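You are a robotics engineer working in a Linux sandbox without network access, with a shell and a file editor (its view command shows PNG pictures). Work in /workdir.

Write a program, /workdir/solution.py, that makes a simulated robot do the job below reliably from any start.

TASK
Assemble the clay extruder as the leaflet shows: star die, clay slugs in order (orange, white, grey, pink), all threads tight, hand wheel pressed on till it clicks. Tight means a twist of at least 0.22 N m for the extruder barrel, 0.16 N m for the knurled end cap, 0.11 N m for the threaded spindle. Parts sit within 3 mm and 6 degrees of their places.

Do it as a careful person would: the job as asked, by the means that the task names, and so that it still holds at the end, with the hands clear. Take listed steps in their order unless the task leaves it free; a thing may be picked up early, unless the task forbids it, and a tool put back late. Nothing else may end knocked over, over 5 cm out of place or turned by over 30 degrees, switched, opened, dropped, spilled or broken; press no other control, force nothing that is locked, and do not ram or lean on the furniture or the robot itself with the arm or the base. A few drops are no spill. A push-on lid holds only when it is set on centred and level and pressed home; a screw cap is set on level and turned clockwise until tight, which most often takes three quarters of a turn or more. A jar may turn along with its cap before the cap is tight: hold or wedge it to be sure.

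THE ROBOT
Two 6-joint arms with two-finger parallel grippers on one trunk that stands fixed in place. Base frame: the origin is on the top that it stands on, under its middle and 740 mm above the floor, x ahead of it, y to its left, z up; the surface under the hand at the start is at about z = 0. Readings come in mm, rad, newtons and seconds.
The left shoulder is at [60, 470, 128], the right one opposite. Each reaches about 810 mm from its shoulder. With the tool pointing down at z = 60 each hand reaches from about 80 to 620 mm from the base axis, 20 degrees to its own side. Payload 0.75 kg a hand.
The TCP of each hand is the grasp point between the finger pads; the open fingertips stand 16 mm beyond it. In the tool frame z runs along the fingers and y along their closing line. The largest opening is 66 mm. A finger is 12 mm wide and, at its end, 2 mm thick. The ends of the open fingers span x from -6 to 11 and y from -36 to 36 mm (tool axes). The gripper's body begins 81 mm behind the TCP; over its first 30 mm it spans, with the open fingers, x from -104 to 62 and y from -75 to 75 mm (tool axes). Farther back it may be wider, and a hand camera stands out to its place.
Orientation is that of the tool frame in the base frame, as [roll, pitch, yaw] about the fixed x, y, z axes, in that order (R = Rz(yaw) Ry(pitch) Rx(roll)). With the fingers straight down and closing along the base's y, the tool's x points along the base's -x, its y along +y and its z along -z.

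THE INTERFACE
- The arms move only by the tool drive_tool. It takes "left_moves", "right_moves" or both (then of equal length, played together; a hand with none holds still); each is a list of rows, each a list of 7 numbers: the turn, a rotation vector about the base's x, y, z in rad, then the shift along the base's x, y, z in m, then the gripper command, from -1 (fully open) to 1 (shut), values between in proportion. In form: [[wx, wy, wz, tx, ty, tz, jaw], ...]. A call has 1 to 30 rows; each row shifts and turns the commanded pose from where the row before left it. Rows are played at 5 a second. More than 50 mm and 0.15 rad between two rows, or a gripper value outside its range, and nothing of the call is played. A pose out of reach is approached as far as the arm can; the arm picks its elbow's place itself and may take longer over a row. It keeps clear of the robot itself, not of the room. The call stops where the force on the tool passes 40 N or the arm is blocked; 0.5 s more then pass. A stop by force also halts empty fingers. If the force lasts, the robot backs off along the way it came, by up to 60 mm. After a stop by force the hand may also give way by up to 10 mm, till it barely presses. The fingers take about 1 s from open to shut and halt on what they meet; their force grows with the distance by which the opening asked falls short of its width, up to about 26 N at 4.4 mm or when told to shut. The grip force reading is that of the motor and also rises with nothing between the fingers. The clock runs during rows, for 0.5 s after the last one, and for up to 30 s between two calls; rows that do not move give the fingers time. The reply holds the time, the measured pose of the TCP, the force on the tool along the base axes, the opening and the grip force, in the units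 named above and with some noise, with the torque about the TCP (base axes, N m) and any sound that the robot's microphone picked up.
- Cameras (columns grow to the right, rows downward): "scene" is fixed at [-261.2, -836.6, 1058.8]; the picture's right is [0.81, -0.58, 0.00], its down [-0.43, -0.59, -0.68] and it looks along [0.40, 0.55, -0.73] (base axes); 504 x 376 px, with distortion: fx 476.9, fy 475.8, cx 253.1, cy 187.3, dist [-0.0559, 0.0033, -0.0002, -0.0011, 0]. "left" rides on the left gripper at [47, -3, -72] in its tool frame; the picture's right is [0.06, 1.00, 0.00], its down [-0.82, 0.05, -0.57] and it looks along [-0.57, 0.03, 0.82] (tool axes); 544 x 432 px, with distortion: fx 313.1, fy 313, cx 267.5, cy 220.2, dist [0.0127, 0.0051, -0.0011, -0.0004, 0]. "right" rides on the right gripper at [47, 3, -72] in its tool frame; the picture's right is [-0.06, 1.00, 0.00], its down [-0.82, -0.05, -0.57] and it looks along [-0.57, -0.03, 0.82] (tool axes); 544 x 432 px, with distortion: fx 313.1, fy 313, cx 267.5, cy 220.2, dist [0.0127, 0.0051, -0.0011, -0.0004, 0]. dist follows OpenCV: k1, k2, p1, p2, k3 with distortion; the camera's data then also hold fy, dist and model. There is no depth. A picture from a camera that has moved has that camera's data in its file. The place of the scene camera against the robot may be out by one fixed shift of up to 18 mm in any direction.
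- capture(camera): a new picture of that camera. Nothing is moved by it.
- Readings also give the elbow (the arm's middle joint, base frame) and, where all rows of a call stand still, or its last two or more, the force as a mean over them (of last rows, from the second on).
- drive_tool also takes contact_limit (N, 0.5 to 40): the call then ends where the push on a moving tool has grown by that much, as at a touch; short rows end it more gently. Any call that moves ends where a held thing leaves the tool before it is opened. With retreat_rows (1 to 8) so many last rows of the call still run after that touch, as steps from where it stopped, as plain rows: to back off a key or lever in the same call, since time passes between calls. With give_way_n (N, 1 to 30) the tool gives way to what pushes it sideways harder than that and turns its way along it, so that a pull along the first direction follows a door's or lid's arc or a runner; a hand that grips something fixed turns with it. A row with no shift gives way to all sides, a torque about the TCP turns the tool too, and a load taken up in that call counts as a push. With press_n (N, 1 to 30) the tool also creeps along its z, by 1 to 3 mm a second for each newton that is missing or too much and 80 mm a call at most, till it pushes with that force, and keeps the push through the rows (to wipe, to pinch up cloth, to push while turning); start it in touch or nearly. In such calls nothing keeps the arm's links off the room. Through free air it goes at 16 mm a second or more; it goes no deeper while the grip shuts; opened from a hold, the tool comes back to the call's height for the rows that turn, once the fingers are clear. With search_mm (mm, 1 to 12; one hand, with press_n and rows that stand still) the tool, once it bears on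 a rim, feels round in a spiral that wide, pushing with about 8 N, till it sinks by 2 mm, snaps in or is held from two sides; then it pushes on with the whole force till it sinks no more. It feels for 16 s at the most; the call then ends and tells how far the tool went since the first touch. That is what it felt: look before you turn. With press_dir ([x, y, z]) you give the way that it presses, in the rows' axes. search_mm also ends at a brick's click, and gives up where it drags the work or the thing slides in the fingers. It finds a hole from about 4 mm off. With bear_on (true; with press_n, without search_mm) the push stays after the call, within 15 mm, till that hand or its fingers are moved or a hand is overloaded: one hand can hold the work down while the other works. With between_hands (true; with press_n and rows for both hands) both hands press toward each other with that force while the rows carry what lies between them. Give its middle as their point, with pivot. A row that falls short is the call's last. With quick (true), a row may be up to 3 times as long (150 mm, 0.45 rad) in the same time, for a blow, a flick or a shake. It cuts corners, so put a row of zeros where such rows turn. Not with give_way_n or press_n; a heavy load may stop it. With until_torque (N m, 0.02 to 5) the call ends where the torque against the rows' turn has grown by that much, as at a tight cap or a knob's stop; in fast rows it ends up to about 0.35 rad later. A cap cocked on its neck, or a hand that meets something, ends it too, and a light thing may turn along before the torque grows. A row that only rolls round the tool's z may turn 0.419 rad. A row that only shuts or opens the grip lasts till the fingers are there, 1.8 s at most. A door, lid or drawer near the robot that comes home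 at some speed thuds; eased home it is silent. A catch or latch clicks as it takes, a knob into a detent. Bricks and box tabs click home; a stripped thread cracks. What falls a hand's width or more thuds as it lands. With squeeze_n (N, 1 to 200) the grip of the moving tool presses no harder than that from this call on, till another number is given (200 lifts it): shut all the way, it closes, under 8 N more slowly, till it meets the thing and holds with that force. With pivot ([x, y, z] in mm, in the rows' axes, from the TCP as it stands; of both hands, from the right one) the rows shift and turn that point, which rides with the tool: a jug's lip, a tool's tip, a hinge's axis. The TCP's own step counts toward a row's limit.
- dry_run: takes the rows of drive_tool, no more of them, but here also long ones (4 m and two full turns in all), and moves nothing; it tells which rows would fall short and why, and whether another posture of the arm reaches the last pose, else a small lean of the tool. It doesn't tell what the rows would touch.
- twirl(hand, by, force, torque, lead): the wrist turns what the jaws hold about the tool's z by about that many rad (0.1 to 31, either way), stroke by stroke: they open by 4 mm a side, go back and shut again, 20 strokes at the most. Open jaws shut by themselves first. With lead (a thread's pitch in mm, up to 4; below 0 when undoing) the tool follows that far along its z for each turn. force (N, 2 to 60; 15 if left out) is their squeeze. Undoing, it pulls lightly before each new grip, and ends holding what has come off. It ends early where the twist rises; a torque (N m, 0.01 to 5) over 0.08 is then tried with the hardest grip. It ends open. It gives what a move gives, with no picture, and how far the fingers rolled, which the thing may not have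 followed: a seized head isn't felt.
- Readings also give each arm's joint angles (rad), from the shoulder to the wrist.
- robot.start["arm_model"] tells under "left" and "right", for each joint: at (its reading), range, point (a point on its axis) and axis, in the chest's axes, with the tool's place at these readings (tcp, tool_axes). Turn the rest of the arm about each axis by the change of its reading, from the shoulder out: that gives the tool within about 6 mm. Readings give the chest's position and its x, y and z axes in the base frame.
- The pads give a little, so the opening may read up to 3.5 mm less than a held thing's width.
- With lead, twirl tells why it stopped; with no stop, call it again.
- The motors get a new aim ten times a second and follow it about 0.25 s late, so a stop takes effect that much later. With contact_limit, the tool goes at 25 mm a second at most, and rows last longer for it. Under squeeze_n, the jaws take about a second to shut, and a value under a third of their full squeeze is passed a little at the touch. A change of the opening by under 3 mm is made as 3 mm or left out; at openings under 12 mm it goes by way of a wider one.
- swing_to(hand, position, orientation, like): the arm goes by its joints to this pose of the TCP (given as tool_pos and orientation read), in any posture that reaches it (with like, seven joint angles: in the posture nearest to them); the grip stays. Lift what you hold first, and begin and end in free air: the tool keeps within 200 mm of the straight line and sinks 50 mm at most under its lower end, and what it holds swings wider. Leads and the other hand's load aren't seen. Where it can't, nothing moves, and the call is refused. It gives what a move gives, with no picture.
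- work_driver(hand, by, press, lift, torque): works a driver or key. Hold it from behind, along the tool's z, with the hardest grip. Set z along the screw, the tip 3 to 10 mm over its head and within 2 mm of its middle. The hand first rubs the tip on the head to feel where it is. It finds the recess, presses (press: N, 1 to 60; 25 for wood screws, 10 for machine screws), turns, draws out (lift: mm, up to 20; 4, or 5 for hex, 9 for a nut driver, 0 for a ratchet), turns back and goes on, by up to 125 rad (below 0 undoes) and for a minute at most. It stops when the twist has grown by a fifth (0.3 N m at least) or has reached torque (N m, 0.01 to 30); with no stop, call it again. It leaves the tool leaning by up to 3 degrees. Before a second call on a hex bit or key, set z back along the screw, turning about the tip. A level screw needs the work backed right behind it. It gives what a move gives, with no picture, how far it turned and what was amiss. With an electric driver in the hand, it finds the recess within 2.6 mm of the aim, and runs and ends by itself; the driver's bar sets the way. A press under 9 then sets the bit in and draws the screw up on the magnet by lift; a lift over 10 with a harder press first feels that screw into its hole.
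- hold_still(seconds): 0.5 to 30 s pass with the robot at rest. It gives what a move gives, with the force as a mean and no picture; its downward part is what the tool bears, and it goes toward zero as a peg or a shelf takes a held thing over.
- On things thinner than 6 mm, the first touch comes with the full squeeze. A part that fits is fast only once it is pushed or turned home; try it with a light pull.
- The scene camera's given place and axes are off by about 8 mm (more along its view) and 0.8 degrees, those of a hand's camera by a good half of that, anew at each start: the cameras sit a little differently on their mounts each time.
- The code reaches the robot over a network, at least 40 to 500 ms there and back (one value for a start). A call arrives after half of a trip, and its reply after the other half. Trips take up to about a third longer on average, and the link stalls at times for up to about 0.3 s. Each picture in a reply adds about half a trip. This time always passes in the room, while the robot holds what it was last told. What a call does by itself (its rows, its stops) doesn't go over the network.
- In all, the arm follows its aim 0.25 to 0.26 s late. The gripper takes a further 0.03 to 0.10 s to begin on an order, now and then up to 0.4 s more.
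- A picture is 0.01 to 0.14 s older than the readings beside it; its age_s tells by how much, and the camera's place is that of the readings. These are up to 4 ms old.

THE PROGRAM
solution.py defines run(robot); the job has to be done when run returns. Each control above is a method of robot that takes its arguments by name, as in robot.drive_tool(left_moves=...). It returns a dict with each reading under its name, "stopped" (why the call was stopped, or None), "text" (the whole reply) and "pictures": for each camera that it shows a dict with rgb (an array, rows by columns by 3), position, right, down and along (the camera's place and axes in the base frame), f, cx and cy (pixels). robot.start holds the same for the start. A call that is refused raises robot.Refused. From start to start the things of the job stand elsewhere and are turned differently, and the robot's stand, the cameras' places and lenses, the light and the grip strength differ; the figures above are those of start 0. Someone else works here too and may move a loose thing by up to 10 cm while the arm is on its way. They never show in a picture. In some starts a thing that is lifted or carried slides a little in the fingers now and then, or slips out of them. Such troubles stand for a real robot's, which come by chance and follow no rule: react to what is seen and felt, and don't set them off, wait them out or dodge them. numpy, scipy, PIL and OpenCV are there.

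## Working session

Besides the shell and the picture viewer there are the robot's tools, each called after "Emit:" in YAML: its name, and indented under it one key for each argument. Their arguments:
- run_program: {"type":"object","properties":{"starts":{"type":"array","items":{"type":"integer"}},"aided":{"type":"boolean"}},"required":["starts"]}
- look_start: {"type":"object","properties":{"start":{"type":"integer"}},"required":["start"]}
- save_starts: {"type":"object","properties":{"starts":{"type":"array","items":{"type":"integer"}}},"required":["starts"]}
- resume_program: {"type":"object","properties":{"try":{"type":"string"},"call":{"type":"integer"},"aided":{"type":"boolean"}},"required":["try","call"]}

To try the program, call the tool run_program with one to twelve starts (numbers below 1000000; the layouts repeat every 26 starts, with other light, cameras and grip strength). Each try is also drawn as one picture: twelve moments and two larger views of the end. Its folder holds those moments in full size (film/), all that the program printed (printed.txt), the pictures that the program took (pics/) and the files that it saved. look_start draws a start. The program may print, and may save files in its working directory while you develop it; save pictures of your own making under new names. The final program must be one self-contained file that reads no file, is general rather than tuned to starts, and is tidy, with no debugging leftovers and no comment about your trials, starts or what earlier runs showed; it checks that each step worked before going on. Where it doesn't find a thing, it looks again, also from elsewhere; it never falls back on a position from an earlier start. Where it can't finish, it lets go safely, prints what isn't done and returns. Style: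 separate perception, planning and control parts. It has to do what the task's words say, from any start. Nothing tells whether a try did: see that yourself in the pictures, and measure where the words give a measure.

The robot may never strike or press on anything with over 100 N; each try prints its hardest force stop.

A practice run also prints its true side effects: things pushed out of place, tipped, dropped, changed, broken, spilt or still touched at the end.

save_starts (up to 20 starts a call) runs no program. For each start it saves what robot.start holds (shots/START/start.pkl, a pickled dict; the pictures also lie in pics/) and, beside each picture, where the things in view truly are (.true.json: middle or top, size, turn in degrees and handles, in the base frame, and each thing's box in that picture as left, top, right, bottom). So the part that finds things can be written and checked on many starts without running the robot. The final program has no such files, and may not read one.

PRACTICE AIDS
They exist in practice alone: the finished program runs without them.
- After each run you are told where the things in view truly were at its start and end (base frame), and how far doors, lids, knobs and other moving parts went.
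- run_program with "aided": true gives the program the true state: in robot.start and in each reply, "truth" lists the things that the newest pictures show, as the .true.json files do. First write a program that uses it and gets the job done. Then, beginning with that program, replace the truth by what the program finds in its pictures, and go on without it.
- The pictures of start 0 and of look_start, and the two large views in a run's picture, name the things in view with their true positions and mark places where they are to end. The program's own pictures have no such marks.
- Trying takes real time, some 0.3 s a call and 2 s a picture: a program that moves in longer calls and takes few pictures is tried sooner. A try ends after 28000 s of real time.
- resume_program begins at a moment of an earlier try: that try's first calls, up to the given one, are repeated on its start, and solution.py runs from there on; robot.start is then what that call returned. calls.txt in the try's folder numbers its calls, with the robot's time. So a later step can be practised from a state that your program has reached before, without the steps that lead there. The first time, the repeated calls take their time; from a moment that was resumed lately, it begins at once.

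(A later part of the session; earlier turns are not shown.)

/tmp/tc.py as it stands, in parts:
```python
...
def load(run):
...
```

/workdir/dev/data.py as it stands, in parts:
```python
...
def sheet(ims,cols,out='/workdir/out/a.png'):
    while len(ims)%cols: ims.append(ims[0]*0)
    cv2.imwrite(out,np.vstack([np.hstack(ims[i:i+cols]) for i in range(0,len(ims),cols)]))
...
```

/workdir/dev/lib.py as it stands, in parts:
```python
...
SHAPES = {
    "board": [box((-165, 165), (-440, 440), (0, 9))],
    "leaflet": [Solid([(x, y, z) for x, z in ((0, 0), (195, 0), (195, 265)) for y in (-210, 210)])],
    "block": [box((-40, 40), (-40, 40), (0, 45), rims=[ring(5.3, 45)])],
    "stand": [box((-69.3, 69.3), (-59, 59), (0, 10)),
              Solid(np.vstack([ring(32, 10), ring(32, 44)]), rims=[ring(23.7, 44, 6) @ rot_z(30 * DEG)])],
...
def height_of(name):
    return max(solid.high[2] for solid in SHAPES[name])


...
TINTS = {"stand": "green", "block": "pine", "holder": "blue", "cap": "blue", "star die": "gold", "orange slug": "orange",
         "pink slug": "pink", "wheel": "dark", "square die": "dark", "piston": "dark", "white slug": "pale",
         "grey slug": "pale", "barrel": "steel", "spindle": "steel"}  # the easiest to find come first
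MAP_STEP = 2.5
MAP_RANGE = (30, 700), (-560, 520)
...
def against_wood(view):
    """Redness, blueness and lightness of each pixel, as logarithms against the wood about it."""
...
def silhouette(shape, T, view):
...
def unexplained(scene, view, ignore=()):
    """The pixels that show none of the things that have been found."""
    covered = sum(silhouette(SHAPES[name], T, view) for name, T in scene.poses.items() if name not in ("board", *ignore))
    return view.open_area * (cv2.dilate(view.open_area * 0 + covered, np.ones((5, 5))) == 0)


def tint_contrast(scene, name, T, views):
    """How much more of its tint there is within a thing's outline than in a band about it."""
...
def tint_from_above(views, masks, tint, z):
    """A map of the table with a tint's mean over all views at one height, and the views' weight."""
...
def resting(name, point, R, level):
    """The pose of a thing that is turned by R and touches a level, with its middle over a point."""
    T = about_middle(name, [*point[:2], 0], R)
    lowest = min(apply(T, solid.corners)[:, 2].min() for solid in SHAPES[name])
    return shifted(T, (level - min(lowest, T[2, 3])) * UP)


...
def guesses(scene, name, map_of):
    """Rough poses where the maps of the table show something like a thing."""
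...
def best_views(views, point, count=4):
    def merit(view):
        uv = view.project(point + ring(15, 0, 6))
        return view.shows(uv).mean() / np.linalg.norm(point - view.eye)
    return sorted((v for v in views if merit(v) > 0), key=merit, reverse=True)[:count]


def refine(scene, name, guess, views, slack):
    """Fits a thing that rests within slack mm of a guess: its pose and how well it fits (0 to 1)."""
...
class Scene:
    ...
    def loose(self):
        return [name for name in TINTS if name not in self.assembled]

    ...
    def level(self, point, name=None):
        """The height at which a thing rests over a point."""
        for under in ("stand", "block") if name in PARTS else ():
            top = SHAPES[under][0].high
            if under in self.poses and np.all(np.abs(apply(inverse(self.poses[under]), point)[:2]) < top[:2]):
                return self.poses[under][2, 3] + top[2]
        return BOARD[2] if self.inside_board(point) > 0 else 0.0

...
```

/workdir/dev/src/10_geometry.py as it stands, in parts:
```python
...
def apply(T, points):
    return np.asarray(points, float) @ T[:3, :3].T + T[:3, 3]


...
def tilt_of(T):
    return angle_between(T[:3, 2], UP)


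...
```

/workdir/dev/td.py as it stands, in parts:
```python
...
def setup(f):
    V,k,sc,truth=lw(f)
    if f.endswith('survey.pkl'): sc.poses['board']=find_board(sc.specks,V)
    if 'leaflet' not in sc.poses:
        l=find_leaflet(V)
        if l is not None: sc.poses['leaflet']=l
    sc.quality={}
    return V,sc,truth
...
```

```bash
cd /workdir/dev; cat src/70_arm.py src/80_job.py
```

```text
# ======================================================================================
# Control: one arm
# ======================================================================================

# How far a joint's aim must lead it, at least, before friction lets it go.
DEAD_BAND = np.array([0.21, 0.40, 0.26, 0.075, 0.075, 0.2]) * DEG
# How far the joints hang below their aims under the arm's weight.
SAG = np.array([0, 0.75, 0.4, 0, 0, 0]) * DEG


class Arm:
    """Moves one arm in calibrated coordinates and makes up for its joints' friction."""

    def __init__(self, robot, side):
        self.robot, self.side = robot, side
        self.kin = Kinematics(side, robot.start)
        self.jaw = -1.0
        self.load, self.held = None, None  # the name of what it holds, and its pose in the tool frame
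        self.lead = np.zeros(6)  # where each joint's aim lies within its dead band
        self.take(robot.start)

    def take(self, reply):
        self.reply = reply
        R = Rotation.from_euler("xyz", reply[self.side + "_orientation"]).as_matrix()
        read = np.delete(reply[self.side + "_joint angles"], 2)
        from_pose = self.kin.joints(pose(reply[self.side + "_tool_pos"], R))
        agree = from_pose is not None and np.abs(from_pose - read).max() < 0.02
        self.read_joints = from_pose if agree else read

    @property
    def joints(self):
        return self.read_joints + self.kin.offsets

    @property
    def tool(self):
        return self.kin.tool(self.joints)

    @property
    def carried(self):
        """The pose of the held part."""
        return self.tool @ self.held

    @property
    def opening(self):
        return self.reply[self.side + "_gripper_width"]

    @property
    def twist(self):
        """The torque that holds against a clockwise turn."""
        return self.reply[self.side + "_moment"][2]

    def send(self, rows, **options):
        """Plays rows; tells whether a stop that was asked for ended them."""
        rows = [[*map(float, row), float(self.jaw)] for row in rows]
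        self.take(self.robot.drive_tool(**{self.side + "_moves": rows}, **options))
        if self.load and self.opening < PARTS[self.load].width / 2:
            name, self.load = self.load, None
            raise Trouble(f"the {name} slipped out of the {self.side} hand")
        if self.reply["stopped"] and not {"until_torque", "contact_limit"} & set(options):
            raise Trouble(self.reply["stopped"])
        return bool(self.reply["stopped"])

    def still(self, count=1, **options):
        return self.send(np.zeros((count, 6)), **options)

    def set_jaw(self, opening):
        self.jaw = 1 - 2 * min(opening, FULL_OPENING) / FULL_OPENING

    def grip(self, opening, **options):
        self.set_jaw(opening)
        self.still(2, **options)

    def play(self, moves, rest=0, **options):
        """Plays a row for each joint move (all counted from here), then rest rows that stand still."""
        moves = np.vstack([np.zeros(6), moves])
        poses = [self.kin.tool(q) for q in self.read_joints + self.lead - SAG + moves]
        rows = []
        for a, b, step in zip(poses, poses[1:], np.diff(moves, axis=0)):
            turn, shift = vec_rot(b[:3, :3] @ a[:3, :3].T), (b[:3, 3] - a[:3, 3]) / 1000
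            parts = 1 + int(max(np.linalg.norm(turn) / (0.149 if step[:5].any() else 0.41), np.linalg.norm(shift) / 0.049))
            rows += [np.r_[turn, shift] / parts] * parts
            self.lead = np.clip(self.lead + step, -DEAD_BAND, DEAD_BAND)
        rows += [np.zeros(6)] * rest
        return any(self.send(rows[i:i + 30], **options) for i in range(0, len(rows), 30))

    def follow(self, path, pace=45.0, rest=0, **options):
        """Runs along a list of postures, starting and ending gently; pace is mm a row."""
        corners = np.array([self.joints, *path])
        dense = [corners[0]]
        for a, b in zip(corners, corners[1:]):
            dense.extend(np.linspace(a, b, 2 + int(np.abs(b - a).max() / 0.03))[1:])
        poses = np.array([self.kin.tool(q) for q in dense])
        shifts = np.linalg.norm(np.diff(poses[:, :3, 3], axis=0), axis=1)
        turns = np.linalg.norm(vec_rot(poses[1:, :3, :3] @ poses[:-1, :3, :3].transpose(0, 2, 1)), axis=1)
        effort = np.r_[0, np.cumsum(np.maximum(shifts / pace, turns / 0.135) + 1e-9)]
        steps = np.arange(int(effort[-1]) + 3)
        speeds = np.minimum(1, 0.45 * (1 + np.minimum(steps, steps[::-1])))
        marks = np.cumsum(speeds) / speeds.sum() * effort[-1]
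        moves = np.array([np.interp(marks, effort, q) for q in np.transpose(dense)]).T - corners[0]
        lead, leads = self.lead, []
        for step in np.diff(moves, axis=0, prepend=0):
            lead = np.clip(lead + step * 6, -DEAD_BAND, DEAD_BAND)
            leads.append(lead - self.lead)
        return self.play(moves + leads, rest, **options)

    def posture(self, T):
        q = self.kin.joints(T)
        if q is None or np.any(q < self.kin.limits[:, 0]) or np.any(q > self.kin.limits[:, 1]):
            raise Trouble(f"the {self.side} arm cannot reach {np.round(T[:3, 3])}")
        return q

    def glide(self, T, pace=20.0, **options):
        """Moves in a straight line."""
        return self.follow([self.posture(step) for step in between(self.tool, T, 15.0)], pace, **options)

    def settle(self, T, within=0.5, way=None, tries=4):
        """Brings the TCP, or the foot of what is held, to its place in T, from behind or from a given way.

        Joints that slide slowly stop where they should, so each try is a short stroke of them all.
        """
        goal, point = self.posture(T), self.held[:3, 3] if self.load else np.zeros(3)
        stroke = self.posture(backed_off(T, 8) if way is None else shifted(T, 8 * way)) - goal
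        way = np.where(stroke < 0, -1, 1)
        stroke = way * np.maximum(np.abs(stroke), 3 * DEAD_BAND + 0.5 * DEG)
        for attempt in range(tries):
            end = goal - self.joints - way * DEAD_BAND - self.lead
            self.play([(end + stroke) / 2, *np.linspace(end + stroke, end, 10)], rest=1)
            miss = apply(T, point) - apply(self.tool, point)
            L('    settle', self.side, attempt, miss, np.degrees(goal - self.joints), -way)  #DEV
            if np.hypot(*miss[:2]) < within and abs(miss[2]) < 0.6 + within:
                break
            if attempt and np.linalg.norm(miss) > 4:
                raise Trouble(f"something holds the {self.side} hand {np.linalg.norm(miss):.0f} mm off its place")

    def roll(self, to, step=0.4, rest=1, **options):
        """Rolls the wrist alone to an angle. The other joints slip to their aims meanwhile."""
        by = to - self.joints[5]
        stopped = self.play(np.linspace(0, [0, 0, 0, 0, 0, by], 2 + int(abs(by) / step))[1:], rest, **options)
        if abs(by) > 2:
            self.lead[:5] = 0
        return stopped

    def turn(self, by, step, rest=1, **options):
        """Turns what is held clockwise about the upright through its foot."""
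        angles = np.linspace(0, -by, 2 + int(abs(by) / step))[1:]
        return self.play([self.posture(spun(self.tool, a, self.carried[:3, 3])) - self.joints for a in angles], rest, **options)

    def press(self, force, most=45.0):
        """Lets what is held sink under a light push until it rests, or has gone so far."""
        start = height = self.tool[2, 3]
        for _ in range(8):
            self.still(8, press_n=force, press_dir=[0, 0, -1])
            height, before = self.tool[2, 3], height
            if before - height < 1 or start - height > most:
                break

    def look(self):
        picture = self.robot.capture(camera=self.side)["pictures"][self.side]
        return View(picture, self.kin, self.read_joints, self.opening)


# ======================================================================================
# Control: finding, taking and setting down
# ======================================================================================

# Where each hand looks at the table from: azimuth, radius, height, turn and lean.
SURVEY = [(0, 300, 250, 30, -15), (20, 300, 250, -30, -15), (20, 360, 250, 60, -30), (40, 420, 250, 60, -15),
          (40, 470, 250, 60, 0), (70, 300, 250, 30, -15), (70, 240, 250, 0, -15), (60, 360, 250, -60, -30)]


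class Handling:
    """Both arms at work among the things on the table."""

    def __init__(self, robot):
        self.robot = robot  #DEV
        self.arms = {side: Arm(robot, side) for side in SIDES}
        self.fitter = self.arms["right"]
        self.scene = Scene()
        self.surveys = 0
        self.just_found = None  # a thing that was looked for from close by and not touched since

    @property
    def kins(self):
        return [arm.kin for arm in self.arms.values()]

    def arm_of(self, kin):
        return next(arm for arm in self.arms.values() if arm.kin is kin)

    @staticmethod
    def spheres(arm):
        hand = hand_spheres(max(arm.opening, (1 - arm.jaw) * FULL_OPENING / 2))
        return np.vstack([hand, load_spheres(arm.load, arm.held)]) if arm.load else hand

    def route(self, arm, T, rest):
        arm.follow(plan_route(self.scene, arm.kin, arm.joints, arm.posture(T), self.spheres(arm)), rest=rest)

    def park(self, arm):
        T = arm.kin.around_shoulder(-5 * DEG, 260, 270)
        if np.linalg.norm(arm.tool[:3, 3] - T[:3, 3]) > 40:
            self.route(arm, T, 0)

    def travel(self, arm, T, rest=2):
        """Takes a hand through free air to a pose, with the other one out of the way."""
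        for other in self.arms.values():
            if other is not arm:
                self.park(other)
        self.route(arm, T, rest)

    def views_from(self, arm, poses):
        arm.set_jaw(FULL_OPENING)
        views = []
        for T in poses:
            if arm.kin.reaches(T) and min(self.scene.room(arm.kin, arm.posture(T), self.spheres(arm))) > 15:
                self.travel(arm, T)
                views.append(arm.look())
        return views

    def survey(self):
        """Pictures of the whole table, from other places each time."""
        swing = (0, 10, -10)[self.surveys % 3]
        self.surveys += 1
        return [view for arm in self.arms.values() for view in self.views_from(arm, [
            arm.kin.around_shoulder((azimuth + swing) * DEG, radius, height, (turn - 2 * swing) * DEG, lean * DEG)
            for azimuth, radius, height, turn, lean in SURVEY])]

    def get_bearings(self):
        """Calibrates the arms and finds all the things."""
        scene = self.scene = Scene()
        for arm in self.arms.values():
            arm.kin.forget_calibration()
        views = self.survey()
        keep_views(self, views, 'survey')  #DEV
        scene.poses["board"] = find_board(calibrate(views), views)
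        leaflet = find_leaflet(views)
        if leaflet is not None:
            scene.poses["leaflet"] = leaflet
        self.look_for(scene.loose(), views)
        self.fitter = min(self.arms.values(), key=lambda arm: arm.kin.bearing(scene.middle("block"))[1])

    def look_for(self, names, views):
        """Finds things in some views; for those that are missing it looks over the table again."""
        scene = self.scene
        for last in (False, False, True):
            find_things(scene, views, names)
            report(self, names)  #DEV
            if len(views) > 5:
                scene.clutter = find_clutter(scene, views)
            names = [name for name in names if name not in scene.poses and name != "square die"]
            if not names:
                return
            if not last:
                views = self.survey()
                keep_views(self, views, 'again')  #DEV
        raise Trouble(f"the {' and the '.join(names)} cannot be seen")

    def look_near(self, name):
        """Looks for a thing about the place where it was last seen."""
        point = self.scene.middle(name)
        arm = min(self.arms.values(), key=lambda a: a.kin.bearing(point)[1])
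        views = self.views_from(arm, list(outlooks(self.scene, arm.kin, point)))
        keep_views(self, views, 'near')  #DEV
        self.look_for([name], views)
        self.just_found = name

    def close_look(self, arm, name, T):
        """A thing's pose as the hand sees it from just before it; None if it was elsewhere and had to be found anew."""
        view = arm.look()
        seen, quality = refine(self.scene, name, T, [view], 4)
        L('hover', name, arm.side, P(arm.tool), 'seen', P(seen), 'moved', (seen - T)[:3, 3], 'q %.2f' % quality, tr(self, name))  #DEV
        show(view, [(SHAPES[name], seen)], 'hover_' + name)  #DEV
        trusted, self.just_found = self.just_found == name, None
        if quality > 0.25:
            return seen
        if trusted:
            return T
        self.look_near(name)
        return None

    def pick(self, name, grasp):
        """Takes a part and lifts it clear; False if it does not lie as the grasp was planned."""
        arm, scene, part = self.arm_of(grasp.kin), self.scene, PARTS[name]
        arm.set_jaw(grasp.opening)
        self.travel(arm, backed_off(grasp.tool, HOVER))
        planned = grasp.tool @ grasp.held
        T = self.close_look(arm, name, planned)
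        if T is None:
            return False
        scene.poses[name] = T = pose(T[:3, 3], turn_onto(planned[:3, 2], T[:3, 2]) @ planned[:3, :3])
        tool = T @ inverse(grasp.held)
        if np.linalg.norm((tool - grasp.tool)[:3, 3]) > 7 or angle_between(tool[:3, 2], grasp.tool[:3, 2]) > 8 * DEG:
            return False
        arm.glide(backed_off(tool, 12))
        arm.settle(tool, within=1.0)
        held = inverse(arm.tool) @ T
        arm.grip(0, squeeze_n=part.squeeze)
        L('  gripped', arm.opening, arm.reply[arm.side + '_grasp_force'], 'held', P(held), tr(self, name))  #DEV
        if abs(arm.opening + 0.8 - part.width) > 3:
            if arm.opening < 5:
                scene.ruled_out.append((name, scene.middle(name)))
            raise Trouble(f"the fingers closed to {arm.opening:.0f} mm, which is not the width of the {name}")
        lift = 75 if stands_in_block(scene, name) else 45
        arm.load, arm.held = name, held
        del scene.poses[name]
        arm.glide(shifted(arm.tool, lift * UP), rest=1)
        view = self.check_hold(arm)
        if name == "holder":
            arm.held = inverse(view.tool) @ turn_to_corners(view.tool @ arm.held, [view])
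            L('  hex yaw %.1f' % (np.degrees(yaw_of(arm.carried)) % 60), tr(self, name))  #DEV
        return True

    @staticmethod
    def check_hold(arm):
        """Measures how the part sits in the fingers, and returns the view."""
        view = arm.look()
        arm.held, support = fit_held(arm.load, arm.held, view)
        L('  in hand', P(arm.held), arm.held[:3, 2], '%.2f' % support, 'opening', arm.opening, 'at', P(arm.carried), tr(arm, arm.load))  #DEV
        show(view, [(SHAPES[arm.load], view.tool @ arm.held)], 'held_' + arm.load)  #DEV
        return view

    def release(self, arm, back=35):
        name, arm.load = arm.load, None
        self.scene.poses[name] = arm.tool @ arm.held
        arm.grip(opening_for(name))
        if back:
            arm.glide(backed_off(arm.tool, back))

    def aim(self, arm, base, turns):
        """Looks at a base from beside it: the pose, in one of some turns, that stands the held part on it."""
        scene, name = self.scene, arm.load
        place = plan_release(scene, arm.kin, name, arm.held, [pose(scene.top(base), R) for R in turns], [base])
        if place is None:
            raise Trouble(f"the hand cannot bring the {name} to the {base}")
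        self.travel(arm, plan_side_look(scene, arm.kin, place @ inverse(arm.held), self.spheres(arm)))
        view = self.check_hold(arm)
        load = [(SHAPES[name], view.tool @ arm.held)]
        T, support = fit_mounted(scene, base, view, (3, 3, 1, 0, 0, 2 * (base not in PARTS)), load)
        L('  aim', base, P(T), 'moved', (T - scene.poses[base])[:3, 3], '%.2f' % support, tr(self, base))  #DEV
        show(view, load + [(SHAPES[base], T)], 'aim_' + name)  #DEV
        if support < 0.2:
            raise Trouble(f"the {base} is not where it was")
        scene.move(base, T)
        return pose(apply(T, height_of(base) * UP), place[:3, :3])

    def lower(self, arm, place, height):
        """Brings the held part to some height over a place, with a last look at its hold on the way."""
        arm.glide(shifted(place, 12 * UP) @ inverse(arm.held), rest=1)
        self.check_hold(arm)
        arm.settle(shifted(place, height * UP) @ inverse(arm.held), way=UP)
        L('  lowered', rd(arm))  #DEV

    def set_down(self, arm):
        """Puts the held part where the fitting arm can go on with it, standing if that can be done."""
        scene, name = self.scene, arm.load
        for attitude in ("standing", "lying", "as held"):
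            place = plan_place(scene, arm.kin, name, arm.held, self.fitter.kin, attitude)
            if place is not None:
                break
        else:
            raise Trouble(f"there is no free place to set the {name} down")
        L('set down', name, attitude, P(place), P(place @ inverse(arm.held)))  #DEV
        if name == "spindle" and attitude == "standing":
            self.lower(arm, self.aim(arm, "block", [place[:3, :3]]), 3)
            arm.press(3)
            L('  pressed', P(arm.carried), rd(arm))  #DEV
            if arm.carried[2, 3] > place[2, 3] + 8:
                raise Trouble("the spindle does not go into the block")
            place = pose([*scene.poses["block"][:2, 3], place[2, 3]], place[:3, :3])
        else:
            self.travel(arm, shifted(place, 30 * UP) @ inverse(arm.held))
            self.check_hold(arm)
            arm.glide(shifted(place, 10 * UP) @ inverse(arm.held))
            arm.settle(shifted(place, 0.7 * UP) @ inverse(arm.held), within=2.0, way=UP)
            place = shifted(place, (arm.carried - place)[:3, 3] * [1, 1, 0])
        self.release(arm)
        scene.poses[name] = place

    def relay(self, name):
        """Moves a part to a better place."""
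        grasp = plan_relay(self.scene, self.kins, self.fitter.kin, name)
        L('relay', name, 'tool', P(grasp.tool), 'held', P(grasp.held), grasp.opening)  #DEV
        if self.pick(name, grasp):
            self.set_down(self.arm_of(grasp.kin))

    def fetch(self, name):
        """Gets a part into the fitting hand, held squarely from above."""
        for _ in range(8):
            grasp = ready_grasp(self.scene, self.fitter.kin, name)
            if grasp is None:
                self.relay(name)
            elif self.pick(name, grasp):
                if held_squarely(name, self.fitter.held):
                    return
                self.set_down(self.fitter)
        raise Trouble(f"the {name} could not be taken squarely")

    def let_go(self):
        """Sets down what is held and takes the hands clear."""
        for arm in self.arms.values():
            if not arm.load:
                arm.grip(max(arm.opening + 16, 30) if arm.opening > 5 else 0)
            if min(self.scene.room(arm.kin, arm.joints, self.spheres(arm))) < 15:
                arm.glide(shifted(arm.tool, 55 * UP), rest=1)
            if arm.load:
                self.check_hold(arm)
                self.set_down(arm)
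            self.park(arm)
```

```bash
cd /workdir/dev; cat src/90_assembly.py; cat harness.py; cat ed.py; cat build.py
```

```text
# ======================================================================================
# Control: the steps of the leaflet
# ======================================================================================

STROKE = 2.5  # the wrist rolls from minus this to this for each stroke on a thread
TRIES = 4


class Assembly(Handling):
    def place_stand(self):
        """Slides the stand to where the fitting arm gets upright over it, after clearing its way."""
        scene = self.scene
        for _ in range(16):
            start = scene.poses["stand"][:3, 3]
            if can_build(scene, self.fitter.kin, start):
                scene.reserved = np.array([[*start[:2], 95]])
                return
            goal, in_way = plan_slide(scene, self.fitter.kin)
            L('slide', start, goal, in_way)  #DEV
            scene.reserved = np.c_[np.linspace(start, goal, 8)[:, :2], np.full(8, 95)]
            if in_way:
                self.relay(in_way[0])
            else:
                self.push_stand(goal)
        raise Trouble("the stand could not be brought within reach")

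    def push_stand(self, goal):
        scene = self.scene
        kin, tool, way = plan_push(scene, self.kins, goal)
        arm = self.arm_of(kin)
        arm.set_jaw(0)
        self.travel(arm, shifted(tool, HOVER * UP))
        seen = self.close_look(arm, "stand", scene.poses["stand"])
        if seen is None:
            return
        tool = shifted(tool, (seen - scene.poses["stand"])[:3, 3])
        scene.move("stand", seen)
        arm.glide(shifted(tool, 22 * UP))
        arm.settle(shifted(tool, 12 * UP), within=2.0)
        arm.glide(tool)
        end, sent, start = shifted(tool, way + POCKET_PLAY * unit(way)), 0.0, arm.tool[:3, 3]
        for _ in range(int(np.linalg.norm(way) / 30) + 5):
            left = (end - arm.tool)[:3, 3] @ unit(way)
            if left < 4:
                break
            sent += min(left, 30)
            arm.glide(shifted(end, -max(0.0, left - 30) * unit(way)), pace=8.0)
            L('  push', left, rd(arm), np.degrees(arm.tool[:2, 2]))  #DEV
        gone = (arm.tool[:3, 3] - start) @ unit(way)
        arm.glide(shifted(pose(arm.tool[:3, 3], tool[:3, :3]), -(sent - gone) * unit(way)), pace=8.0)
        L('  eased', rd(arm), np.degrees(arm.tool[:2, 2]))  #DEV
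        scene.move("stand", shifted(seen, max(0.0, gone - POCKET_PLAY) * unit(way)))
        arm.glide(shifted(pose(arm.tool[:3, 3], tool[:3, :3]), 50 * UP))
        self.look_near("stand")
        self.just_found = None

    def offer(self, name, height):
        """Fetches a part and holds it at some height over the top of its base."""
        arm, base = self.fitter, PARTS[name].base
        self.fetch(name)
        spins = yaw_of(self.scene.poses["stand"]) + (30 + 60 * np.arange(6)) * DEG if name == "holder" else SPINS
        place = self.aim(arm, base, [rot_z(spin) for spin in spins])
        if not held_squarely(name, arm.held):
            raise Trouble(f"the {name} has slid in the fingers")
        self.lower(arm, place, height)

    def height_over_seat(self, name):
        return self.fitter.carried[2, 3] - self.scene.seat(name)[2, 3]

    def gauge(self, name):
        """Measures in a picture how far a part of the extruder stands above its seat."""
        scene, view = self.scene, self.fitter.look()
        T, support = fit_mounted(scene, name, view, (1.5, 1.5, 2.5, 0, 0, 0))
        L('  gauge', name, (T - scene.seat(name))[:3, 3], 'was %.1f' % scene.assembled[name], '%.2f' % support, tr(self, name))  #DEV
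        show(view, [(SHAPES[name], T)], 'gauge_' + name)  #DEV
        if support > 0.2:
            scene.mount(name, T[2, 3] - scene.seat(name)[2, 3])
        return scene.assembled[name]

    def seat_holder(self):
        """Lowers the holder's hexagon into the stand, turning it on the rim until it drops."""
        arm = self.fitter
        self.offer("holder", 2)
        arm.press(4)
        for _ in range(32):
            L('  holder', self.height_over_seat('holder'), rd(arm))  #DEV
            if self.height_over_seat("holder") < 13:
                break
            arm.turn(0.039, 0.02, rest=2, press_n=4)
        else:
            raise Trouble("the holder does not go into the stand")
        self.release(arm, 40)
        self.scene.mount("holder")
        arm.still(2)
        if self.gauge("holder") > 2.5:
            raise Trouble("the holder has stuck above its seat")
        self.scene.mount("holder")

    def drop_in(self, name):
        """Lets the die, a slug or the piston slide down into its tube."""
        arm, scene, part = self.fitter, self.scene, PARTS[name]
        self.offer(name, 2 - min(part.tips + (name == "star die") * 0.5, 4.5))
        self.release(arm, 25)
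        scene.mount(name)
        arm.glide(plan_peek(arm.kin, scene.top(part.base), yaw_of(arm.tool) + np.pi), rest=2)
        view = arm.look()
        L('  dropped', name, tr(self, name))  #DEV
        show(view, [(SHAPES[name], scene.poses[name])], 'peek_' + name)  #DEV

    def start_thread(self, name):
        """Sets a threaded part on the start of its thread."""
        arm, thread = self.fitter, THREADS[name]
        self.offer(name, 2)
        arm.press(4)
        L('  rests', self.height_over_seat(name), rd(arm))  #DEV
        if self.height_over_seat(name) > thread.travel + 2.2:
            raise Trouble(f"the {name} does not reach its thread")
        above = thread.travel
        if name == "spindle":  # it would tip before its thread has caught
            above -= (STROKE - arm.joints[5]) * thread.pitch / (2 * np.pi)
            arm.turn(STROKE - arm.joints[5], 0.14)
        self.release(arm, 0)
        self.scene.mount(name, above)

    def take_thread(self, name):
        """Winds the open hand back and closes it on the extruder's axis; tells how far the part has yet to go."""
        arm, scene = self.fitter, self.scene
        arm.grip(opening_for(name))
        arm.roll(-STROKE)
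        above = self.gauge(name)
        axes = turn_onto(arm.tool[:3, 2], -UP) @ arm.tool[:3, :3]
        arm.settle(pose(shifted(scene.poses[name], (FINGERTIP + PARTS[name].tips) * UP)[:3, 3], axes), within=0.8)
        arm.grip(0, squeeze_n=15)
        return above

    def tighten(self, name, friction):
        """Twists a seated part with the hardest grip; tells the twist that it took."""
        arm, twists = self.fitter, []
        arm.grip(0, squeeze_n=200)
        while len(twists) < 24 and sum(t > THREADS[name].tight + 0.1 for t in twists) < 2:
            arm.roll(arm.joints[5] + (0.006 if twists and twists[-1] > THREADS[name].tight else 0.016))
            twists.append(arm.twist - friction)
        L('  twists', np.array(twists), 'friction', friction, tr(self, name))  #DEV
        return sorted(twists)[-2]

    def screw_in(self, name):
        """Turns a threaded part down stroke by stroke until it is seated and tight."""
        arm, scene, thread = self.fitter, self.scene, THREADS[name]
        if name not in scene.assembled:
            self.start_thread(name)
        else:
            over = shifted(scene.poses[name], 45 * UP)
            arm.set_jaw(opening_for(name))
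            self.travel(arm, pose(over[:3, 3], rot_z(arm.kin.bearing(over[:3, 3])[0] + np.pi)) @ inverse(hold_from_above(name, 0)))
            arm.glide(shifted(arm.tool, -45 * UP))
        frictions, stiff = [], False
        for _ in range(12):
            above = self.take_thread(name)
            if stiff and above > 2.5:
                raise Trouble(f"the {name} jams {above:.0f} mm above its seat")
            if stiff and self.tighten(name, np.median(frictions or 0.07)) > 1.05 * thread.tight:
                break
            start = arm.joints[5]
            stiff = arm.roll(STROKE, 0.3, until_torque=0.09)
            L('  stroke', arm.joints[5] - start, stiff, rd(arm))  #DEV
            scene.mount(name, max(0.0, above - (arm.joints[5] - start) * thread.pitch / (2 * np.pi)))
            frictions += [] if stiff else [arm.twist]
        else:
            raise Trouble(f"the {name} does not get tight")
        scene.mount(name)
        arm.grip(opening_for(name))
        arm.glide(backed_off(arm.tool, 45))

    def press_level(self, force):
        """Presses straight down and takes out the lean that the load gives the hand."""
        arm = self.fitter
        level = pose(arm.tool[:3, 3], turn_onto(arm.tool[:3, 2], -UP) @ arm.tool[:3, :3])
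        arm.play(np.linspace(0, arm.posture(level) - arm.joints, 3)[1:], 5, press_n=force, press_dir=[0, 0, -1])
        L('  press', force, self.height_over_seat('wheel'), rd(arm), arm.reply.get('heard'))  #DEV

    def snap_on_wheel(self):
        arm = self.fitter
        self.offer("wheel", 2)
        arm.press(3)
        if self.height_over_seat("wheel") > 6:
            raise Trouble("the wheel does not go over the spindle's end")
        for force in range(9, 31, 3):
            self.press_level(force)
            clicked = any(word in str(arm.reply.get("heard")) for word in ("snap", "click"))
            if clicked:
                break
        for easing in (*range(force - 5, 2, -5), 1):
            self.press_level(easing)
        if not clicked:
            raise Trouble("the wheel did not click")
        self.release(arm, 45)
        self.scene.mount("wheel")
        arm.still(2)
        self.gauge("wheel")

    def steps(self):
        """What is to be done, in order: the words for it and the means."""
        yield "find the parts", self.get_bearings
        yield "bring the stand within reach", self.place_stand
        yield "seat the die holder", self.seat_holder
        for name in list(PARTS)[1:-1]:
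            if name in THREADS:
                yield f"screw the {name} tight", partial(self.screw_in, name)
            else:
                yield f"put the {name} in", partial(self.drop_in, name)
        yield "press the hand wheel on", self.snap_on_wheel

    def recover(self):
        """Frees the hands and looks where the loose things are now."""
        self.let_go()
        if "board" in self.scene.poses:
            views = self.survey()
            keep_views(self, views, 'recover')  #DEV
            self.look_for(self.scene.loose(), views)

    def attempt(self, words, step, failures):
        """Does a step, and tries it again after trouble; tells whether it was done."""
        for number in range(TRIES):
            try:
                if number:
                    self.recover()
                step()
                return True
            except failures as trouble:
                print(f"Trouble with '{words}': {trouble}")
                L('TROUBLE', words, trouble, traceback.format_exc() if not isinstance(trouble, Trouble) else '')  #DEV
        return False


def run(robot):
    robot = Spy(robot)  #DEV
    job, failures = Assembly(robot), (Trouble, robot.Refused)
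    job = dev_job(job)  #DEV
    steps = list(job.steps())
    steps = steps[job.done:]  #DEV
    while steps and job.attempt(*steps[0], failures):
        dev_done(job, steps[0][0])  #DEV
        del steps[0]
    try:
        job.let_go()
    except failures as trouble:
        print(f"The hands could not be taken clear: {trouble}")
    dev_end(job)  #DEV
    print("Not done: " + "; ".join(words for words, _ in steps) if steps else "The extruder is assembled.")
import pickle, os, sys, time, traceback
np.set_printoptions(precision=2,suppress=True,linewidth=250)
_LOG=open('log.txt','a')
RESUME=None; STOP=None
def L(*a): print(*a,file=_LOG,flush=True)
SHORT={'cast extruder stand':'stand','six-sided die holder':'holder','orange clay slug':'orange slug','white clay slug':'white slug','grey clay slug':'grey slug','pink clay slug':'pink slug','extruder piston':'piston','extruder barrel':'barrel','knurled end cap':'cap','threaded spindle':'spindle','hand wheel':'wheel','extruder ware board':'board','spindle block':'block','clay extruder leaflet':'leaflet'}
class Spy:
    def __init__(s,robot,n=0):
        s.r=robot; s.n=n; s.start=robot.start; s.Refused=robot.Refused; s.truth={}; s.note(robot.start); s.raw=open('raw.txt','a')
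    def note(s,rep):
        t=rep.get('truth') or []
        for th in (t if isinstance(t,list) else t['things']):
            n=SHORT.get(th['name'],th['name']); old=s.truth.get(n); th['call']=s.n; s.truth[n]=th
            job=s.__dict__.get('job')
            if old and job and n in job.scene.poses and n not in job.scene.assembled and np.linalg.norm(np.array(old['centre'])-th['centre'])>4 and np.linalg.norm(job.scene.middle(n)-th['centre'])>14:
                L('  TRUTH MOVED',n,old['centre'],old['tilt'],'->',th['centre'],th['tilt'],'calls',old['call'],s.n)
    def __getattr__(s,k):
        if k.startswith('__'): raise AttributeError(k)
        f=getattr(s.r,k)
        def g(**kw):
            rep=f(**kw); s.n+=1; s.note(rep); s.last=rep
            opts={a:b for a,b in kw.items() if not a.endswith('_moves')}
            print('#',s.n,k,opts,[(a,len(b)) for a,b in kw.items() if a.endswith('_moves')],file=s.raw); print(rep.get('text'),file=s.raw,flush=True)
            if rep.get('stopped') and 'torque grew' not in rep['stopped']: L('  #%d'%s.n,k,opts,'STOPPED',rep['stopped'])
            if rep.get('heard'): L('  #%d'%s.n,'HEARD',rep['heard'])
            return rep
        return g
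def save(job,label):
    d=dict(job.__dict__); d['robot']=None; d['fitter']=job.fitter.side; d['scene']=job.scene.__dict__
    d['arms']={s:a.__dict__|{'kin':a.kin.__dict__,'robot':None,'reply':{k:v for k,v in a.reply.items() if k!='pictures'}} for s,a in job.arms.items()}
    pickle.dump((job.robot.n,d,job.robot.truth),open(label+'.ck','wb'))
    L('CHECKPOINT',label,'call',job.robot.n,'t',job.fitter.reply.get('time_s'),'cpu %.0f'%time.process_time(),time.strftime('%X'))
def restore(robot,path):
    n,d,truth=pickle.load(open('/workdir/runs/'+path+'.ck','rb')); robot.n=n; robot.truth=truth
    def mk(c,dd): o=c.__new__(c); o.__dict__.update(dd); return o
    job=mk(Assembly,d); job.robot=robot; job.scene=mk(Scene,d['scene'])
    job.arms={s:mk(Arm,a) for s,a in d['arms'].items()}; job.fitter=job.arms[d['fitter']]
    for a in job.arms.values(): a.kin=mk(Kinematics,a.kin); a.robot=robot
    return job
def dev_job(job):
    job.done=0
    if RESUME: job=restore(job.robot,RESUME)
    job.robot.job=job
    return job
class Enough(BaseException): pass
def dev_done(job,words):
    job.done+=1; save(job,'s%02d'%job.done); L('DONE',words)
    if STOP and job.done>=STOP: job.attempt=lambda *a: False
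def dev_end(job):
    L('END',{n:(t['centre'],t['tilt']) for n,t in job.robot.truth.items() if n in PARTS},'t',job.fitter.reply.get('time_s'))
def P(T): return '%s tilt %.1f yaw %.1f'%(np.round(T[:3,3],1),np.degrees(min(tilt_of(T),np.pi-tilt_of(T))),np.degrees(yaw_of(T)))
_N=[0]
def pic_of(view): return dict(rgb=view.rgb,f=view.focal[0],fy=view.focal[1],cx=view.middle[0]+.5,cy=view.middle[1]+.5,dist=view.dist)
def show(view,items,label):
    _N[0]+=1; pic=pic_of(view); pic['rgb']=cv2.imencode('.png',view.rgb)[1]
    pickle.dump((label,pic,view.kin.__dict__,view.read_joints,view.opening,[(next((n for n in SHAPES if SHAPES[n] is s),None),T) for s,T in items],dict(_TRUTH[0])),open('v%03d_%s.pkl'%(_N[0],label.replace(' ','_')),'wb'))
_TRUTH=[{}]
def keep_views(job,views,label):
    _N[0]+=1; out=[]
    for v in views:
        pic=pic_of(v); pic['rgb']=cv2.imencode('.png',v.rgb)[1]; out.append((job.arm_of(v.kin).side,pic,v.read_joints,v.opening))
    start={k:v for k,v in job.robot.start.items() if k!='pictures'}
    pickle.dump((start,out,{s:a.kin.__dict__ for s,a in job.arms.items()},job.scene.__dict__,job.robot.truth),open('w%03d_%s.pkl'%(_N[0],label),'wb'))
def report(job,names):
    sc=job.scene; truth=job.robot.truth
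    d={n:sc.middle(n)-truth[n]['centre'] for n in sc.poses if n in truth and n in TINTS and n!='leaflet'}
    sh=np.median(list(d.values()),0)*[1,1,0] if d else 0
    L('FOUND shift',sh,'; '.join('%s %s'%(n,'MISSING' if n not in sc.poses else 'q%.2f %s'%(sc.quality.get(n,0),'' if n in d and np.linalg.norm(d[n]-sh)<3.5 else '!!%s at %s'%(np.round(d[n]-sh) if n in d else '',np.round(sc.middle(n))))) for n in names))
def tr(job,n):
    _TRUTH[0]=job.robot.truth; t=job.robot.truth.get(n)
    return '' if not t else 'T%s y%d t%d %s%s'%([int(c) for c in t['centre']],t['yaw'],t['tilt'],[int(c) for c in t['foot_top_z']],'' if t['call']>=job.robot.n-1 else ' old')
def rd(arm): return 'tool %s F %s M %s op %.1f'%(P(arm.tool),arm.reply.get(arm.side+'_mean force',arm.reply[arm.side+'_force']),arm.reply[arm.side+'_moment'],arm.opening)
def sub(f,a,b,c=1):
    f='/workdir/dev/src/'+[x for x in __import__('os').listdir('/workdir/dev/src') if x.startswith(f)][0] if f.isdigit() else f
    s=open(f).read(); assert a in s,(f,a); open(f,'w').write(s.replace(a,b,c))
def cut(f,a,b,new):
    """replace from a up to (not including) b"""
    f='/workdir/dev/src/'+[x for x in __import__('os').listdir('/workdir/dev/src') if x.startswith(f)][0] if f.isdigit() else f
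    s=open(f).read(); i=s.index(a); j=s.index(b,i+1) if b else len(s); open(f,'w').write(s[:i]+new+s[j:])
import sys,glob
# build.py              final build (no #DEV lines)
# build.py dev [RESUME=..] [STOP=n] [file.py ...]   with harness
txt=''.join(open(f).read() for f in sorted(glob.glob('/workdir/dev/src/*.py')))
open('/workdir/dev/lib.py','w').write('def L(*a): pass\ndef P(T): return ""\n'+txt)
if not sys.argv[1:]: txt=''.join(l for l in txt.splitlines(True) if not l.rstrip().endswith('#DEV'))
else:
    txt+='\n\n'+open('/workdir/dev/harness.py').read()
    for a in sys.argv[2:]:
        if a.endswith('.py'): txt+='\n\n'+open(a).read()
        else: k,v=a.split('='); txt+='\n%s=%s\n'%(k,v if v.isdigit() else repr(v))
open('/workdir/solution.py','w').write(txt)
```

```bash
cd /workdir/dev; python3 build.py dev; cat > t6.py <<'EOF'
from td import *
def one(f):
    V,sc,truth=setup(f); names=sc.loose()
    for n in names:
        if n!='stand' or not sc.assembled: sc.poses.pop(n,None)
    d=pickle.load(open(f[:-4]+'.sc','rb'))
    sc.poses={k:v for k,v in d['poses'].items() if k!='spindle'}
    masks=[unexplained(sc,v) for v in V]; map_of=cache(partial(tint_from_above,V,masks))
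    t=truth['spindle']; out=f[14:].replace('_start',' ')[:-4]+' T%s y%d t%d: '%(np.round(t['centre']),t['yaw'],t['tilt'])
    for g in guesses(sc,'spindle',map_of):
        m=apply(g,[0,0,54])
        if np.linalg.norm(m-t['centre'])>40: continue
        T,q=refine(sc,'spindle',g,V,5); c=tint_contrast(sc,'spindle',T,best_views(V,m))
        out+=' | g %s a%d -> %s a%d t%d q%.2f c%.2f'%(np.round(m-t['centre']),np.degrees(math.atan2(g[1,2],g[0,2])),np.round(apply(T,[0,0,54])-t['centre']),np.degrees(math.atan2(T[1,2],T[0,2])),np.degrees(tilt_of(T)),q,c)
    return out
fs=[f for a in sys.argv[1:] for f in sorted(glob.glob('/workdir/runs/'+a+'*.pkl')) if 'near' not in f]
with Pool(2) as p:
    for r in p.imap(one,fs): print(r,flush=True)
EOF
OMP_NUM_THREADS=1 python3 t6.py '037*/w'
```

```text
037 1/w001_survey T[ 374. -240.   20.] y-100 t83:  | g [-4.  0. -0.] a80 -> [-3. -2.  2.] a79 t83 q0.44 c0.61
037 1/w002_again T[ 374. -240.   20.] y-100 t83: 
037 1/w003_again T[ 374. -240.   20.] y-100 t83:  | g [-6.  0. -0.] a80 -> [-3. -2.  1.] a79 t83 q0.44 c0.63
037 10/w001_survey T[ 533. -277.   16.] y59 t77:  | g [ 4. 10. -5.] a-115 -> [-1.  6. -3.] a-114 t80 q0.18 c0.28
037 10/w002_again T[ 533. -277.   16.] y59 t77: 
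037 10/w003_again T[ 533. -277.   16.] y59 t77:  | g [ 4. 10. -5.] a-115 -> [-3.  5. -6.] a-114 t82 q0.18 c0.25
037 11/w001_survey T[ 450. -354.   20.] y-34 t83:  | g [ 0. -1. -0.] a145 -> [-4. -1. -0.] a144 t84 q0.39 c0.67
037 11/w002_again T[ 450. -354.   20.] y-34 t83:  | g [ 0. -1. -0.] a145 -> [-4.  0. -3.] a144 t83 q0.36 c0.71
037 11/w003_again T[ 450. -354.   20.] y-34 t83:  | g [-5.  2. -0.] a145 -> [-2.  3.  1.] a145 t83 q0.41 c0.65
037 13/w001_survey T[ 508. -288.   20.] y-103 t83:  | g [ 4. 10. -0.] a75 -> [-1.  2. -1.] a74 t84 q0.41 c0.53
037 13/w002_again T[ 508. -288.   20.] y-103 t83: 
037 13/w003_again T[ 508. -288.   20.] y-103 t83:  | g [ 4.  8. -0.] a75 -> [1. 1. 1.] a71 t83 q0.32 c0.55
037 15/w001_survey T[ 379. -319.   20.] y-67 t83:  | g [-2. -1. -0.] a115 -> [-6.  0. -1.] a112 t83 q0.39 c0.61
037 15/w002_again T[ 379. -319.   20.] y-67 t83: 
037 15/w003_again T[ 379. -319.   20.] y-67 t83:  | g [-4.  2. -0.] a115 -> [-5. -1. -1.] a112 t84 q0.40 c0.58
037 19/w001_survey T[ 400. -379.   20.] y141 t83:  | g [ 5.  4. -0.] a-35 -> [ 5.  9. -1.] a-34 t82 q0.26 c0.32
037 19/w002_again T[ 400. -379.   20.] y141 t83: 
037 19/w003_again T[ 400. -379.   20.] y141 t83:  | g [ 2.  6. -0.] a-35 -> [3. 8. 1.] a-37 t84 q0.40 c0.55
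037 22/w001_survey T[ 387. -372.   20.] y15 t83:  | g [-37.  -6.  -0.] a-170 -> [-42.  -8.  -0.] a-172 t81 q0.23 c0.62 | g [ 3.  2. -0.] a-165 -> [ 0. -3. -3.] a-163 t84 q0.39 c0.57
037 22/w002_again T[ 387. -372.   20.] y15 t83:  | g [ 0. -0. -0.] a-165 -> [-0. -3.  3.] a-164 t83 q0.40 c0.68
037 22/w003_again T[ 387. -372.   20.] y15 t83: 
037 24/w001_survey T[ 384. -409.   20.] y-18 t83:  | g [-6. -1. -0.] a160 -> [-5.  1.  1.] a162 t83 q0.38 c0.63
037 24/w002_again T[ 384. -409.   20.] y-18 t83:  | g [-4. -4. -0.] a165 -> [-6. -5.  1.] a163 t86 q0.35 c0.64
037 24/w003_again T[ 384. -409.   20.] y-18 t83: 
037 4/w001_survey T[ 310. -429.   20.] y-93 t83:  | g [ 2.  4. -0.] a90 -> [ 6.  7. -1.] a90 t83 q0.26 c0.32
037 4/w002_again T[ 310. -429.   20.] y-93 t83:  | g [ 2.  4. -0.] a90 -> [ 4.  7. -1.] a89 t83 q0.42 c0.57
037 4/w003_again T[ 310. -429.   20.] y-93 t83:  | g [ 2.  4. -0.] a90 -> [ 3.  6. -0.] a90 t84 q0.46 c0.56
037 6/w001_survey T[ 440. -376.   20.] y-26 t83:  | g [ 8. -2. -0.] a155 -> [ 5. -2. -2.] a154 t84 q0.41 c0.62
037 6/w002_again T[ 440. -376.   20.] y-26 t83:  | g [10. -2. -0.] a155 -> [ 5. -2. -1.] a154 t84 q0.38 c0.66
037 6/w003_again T[ 440. -376.   20.] y-26 t83:  | g [ 8.  1. -0.] a150 -> [ 8.  3. -0.] a153 t85 q0.40 c0.63
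037 8/w001_survey T[ 319. -285.   20.] y116 t83:  | g [-6.  0. -0.] a-64 -> [-11.  -0.  -3.] a-65 t81 q0.33 c0.52
037 8/w002_again T[ 319. -285.   20.] y116 t83:  | g [-6.  0. -0.] a-64 -> [-11.   1.   1.] a-63 t85 q0.38 c0.58
037 8/w003_again T[ 319. -285.   20.] y116 t83:  | g [-9.  2. -0.] a-64 -> [-11.   2.  -5.] a-64 t84 q0.40 c0.49
```

```bash
cd /workdir/dev; cat > t7.py <<'EOF'
from td import *
ims=[]
for a in sys.argv[3:]:
    f=glob.glob('/workdir/runs/'+a+'*.pkl')[0]
    V,sc,truth=setup(f)
    d=pickle.load(open(f[:-4]+'.sc','rb')); name=sys.argv[1]
    order=list(TINTS); sc.poses={k:v for k,v in d['poses'].items() if k not in order or (order.index(k)<order.index(name) and (TINTS[k]!=TINTS[name] or name=='spindle'))}
    masks=[unexplained(sc,v) for v in V]
    g,votes,w=tint_from_above(V,masks,TINTS[name],float(sys.argv[2]))
    im=np.dstack([votes,votes,np.maximum(votes,0.3*(w<0.3))])*255
    im=np.ascontiguousarray(im.astype(np.uint8))
    def px(p): return (int((p[1]-MAP_RANGE[1][0])/MAP_STEP),int((p[0]-MAP_RANGE[0][0])/MAP_STEP))
    cv2.circle(im,px(truth[name]['centre']),2,(0,255,0),-1)
    for T in guesses(sc,name,cache(partial(tint_from_above,V,masks))): cv2.circle(im,px(apply(T,[0,0,height_of(name)/2])),5,(255,100,0),1)
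    ims.append(im[::-1,::-1])
sheet(ims,2)
EOF
python3 t7.py spindle 18 037_start1/w002 037_start13/w002 037_start22/w003 037_start10/w001
```

```text
(no output)
```

View /workdir/out/a.png

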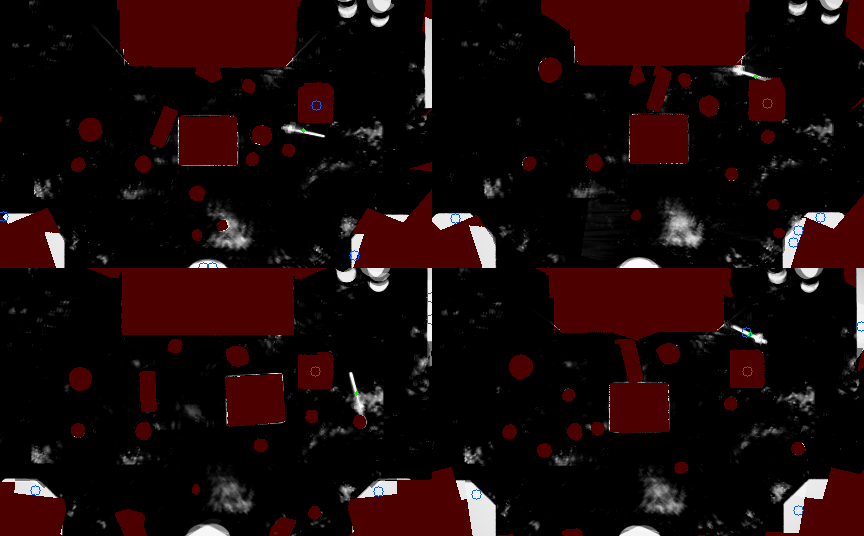

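```bash
cd /workdir/dev; cat > t8.py <<'EOF'
from td import *
def one(f):
    V,sc,truth=setup(f)
    d=pickle.load(open(f[:-4]+'.sc','rb')); P_=d['poses']
    ok=[n for n in ('holder','cap','wheel','orange slug','pink slug','star die') if n in P_]
    out=f[24:].replace('_start',' ')[:-4][:10]
    for n in ('white slug','grey slug','piston','square die','wheel'):
        c=np.array(truth[n]['centre'],float)
        near=min(ok,key=lambda k:np.linalg.norm(c-truth[k]['centre']))
        c+= (apply(P_[near],[0,0,height_of(near)/2])-truth[near]['centre'])*[1,1,0]
        T,q=refine(sc,n,resting(n,c,np.eye(3),sc.level(c,n)),V,5)
        vals=[]
        for v in best_views(V,c):
            m=cv2.erode(silhouette(SHAPES[n],T,v),np.ones((3,3)))&v.open_area
            vals.append(against_wood(v)[m>0])
        vals=np.vstack(vals)
        out+=' | %s %.2f %s'%(n[:2],q,np.percentile(vals[:,2],[15,50,85]))
    return out
fs=[f for a in sys.argv[1:] for f in sorted(glob.glob('/workdir/runs/'+a+'*.pkl')) if 'near' not in f]
with Pool(2) as p:
    for r in p.imap(one,fs): print(r,flush=True)
EOF
OMP_NUM_THREADS=1 python3 t8.py '037*/w001' 036_start0/w001 036_start9/w001
```

```text
/w001_surv | wh 0.42 [0.06 0.32 0.4 ] | gr 0.66 [-0.14  0.34  0.37] | pi 0.80 [-0.77 -0.29 -0.17] | sq 0.77 [-0.82 -0.4  -0.31] | wh 0.86 [-0.74 -0.51 -0.26]
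0/w001_sur | wh 0.71 [0.21 0.6  0.63] | gr 0.50 [-0.32  0.09  0.2 ] | pi 0.78 [-0.81 -0.3  -0.25] | sq 0.76 [-0.79 -0.43 -0.24] | wh 0.85 [-0.82 -0.65 -0.41]
1/w001_sur | wh 0.62 [0.34 0.55 0.59] | gr 0.44 [-0.43  0.16  0.25] | pi 0.70 [-0.87 -0.49 -0.29] | sq 0.71 [-0.79 -0.44 -0.25] | wh 0.88 [-0.79 -0.55 -0.28]
3/w001_sur | wh 0.61 [0.27 0.29 0.49] | gr 0.63 [-0.37  0.23  0.28] | pi 0.76 [-1.02 -0.52 -0.25] | sq 0.75 [-0.78 -0.45 -0.26] | wh 0.87 [-0.83 -0.67 -0.48]
5/w001_sur | wh 0.62 [-0.05  0.44  0.59] | gr 0.58 [-0.1   0.3   0.35] | pi 0.84 [-0.66 -0.43 -0.23] | sq 0.73 [-0.78 -0.43 -0.25] | wh 0.89 [-0.81 -0.57 -0.27]
9/w001_sur | wh 0.69 [0.3  0.61 0.63] | gr 0.63 [-0.26  0.25  0.31] | pi 0.82 [-0.97 -0.3  -0.23] | sq 0.75 [-0.78 -0.46 -0.29] | wh 0.90 [-0.82 -0.64 -0.39]
2/w001_sur | wh 0.64 [0.16 0.52 0.59] | gr 0.56 [-0.17  0.31  0.33] | pi 0.79 [-0.77 -0.31 -0.22] | sq 0.73 [-0.78 -0.44 -0.24] | wh 0.88 [-0.82 -0.64 -0.32]
4/w001_sur | wh 0.58 [0.27 0.45 0.48] | gr 0.62 [-0.22  0.29  0.34] | pi 0.78 [-0.66 -0.46 -0.17] | sq 0.76 [-0.75 -0.44 -0.28] | wh 0.83 [-0.78 -0.59 -0.36]
/w001_surv | wh 0.62 [0.18 0.48 0.56] | gr 0.62 [-0.29  0.31  0.33] | pi 0.81 [-0.98 -0.38 -0.19] | sq 0.76 [-0.76 -0.47 -0.37] | wh 0.80 [-0.78 -0.57 -0.26]
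/w001_surv | wh 0.70 [0.35 0.45 0.47] | gr 0.65 [-0.35  0.21  0.24] | pi 0.77 [-0.74 -0.41 -0.13] | sq 0.74 [-0.83 -0.51 -0.24] | wh 0.86 [-0.77 -0.53 -0.25]
/w001_surv | wh 0.55 [0.06 0.57 0.59] | gr 0.62 [-0.33  0.3   0.34] | pi 0.75 [-0.91 -0.39 -0.21] | sq 0.78 [-0.84 -0.38 -0.16] | wh 0.82 [-0.87 -0.66 -0.27]
/w001_surv | wh 0.48 [-0.11  0.45  0.56] | gr 0.61 [-0.43  0.23  0.26] | pi 0.75 [-0.73 -0.46 -0.18] | sq 0.78 [-0.96 -0.44 -0.33] | wh 0.83 [-0.8  -0.61 -0.33]
/w001_surv | wh 0.58 [0.22 0.48 0.52] | gr 0.66 [-0.38  0.26  0.3 ] | pi 0.75 [-0.98 -0.39 -0.23] | sq 0.74 [-0.87 -0.38 -0.19] | wh 0.89 [-0.83 -0.67 -0.34]
```

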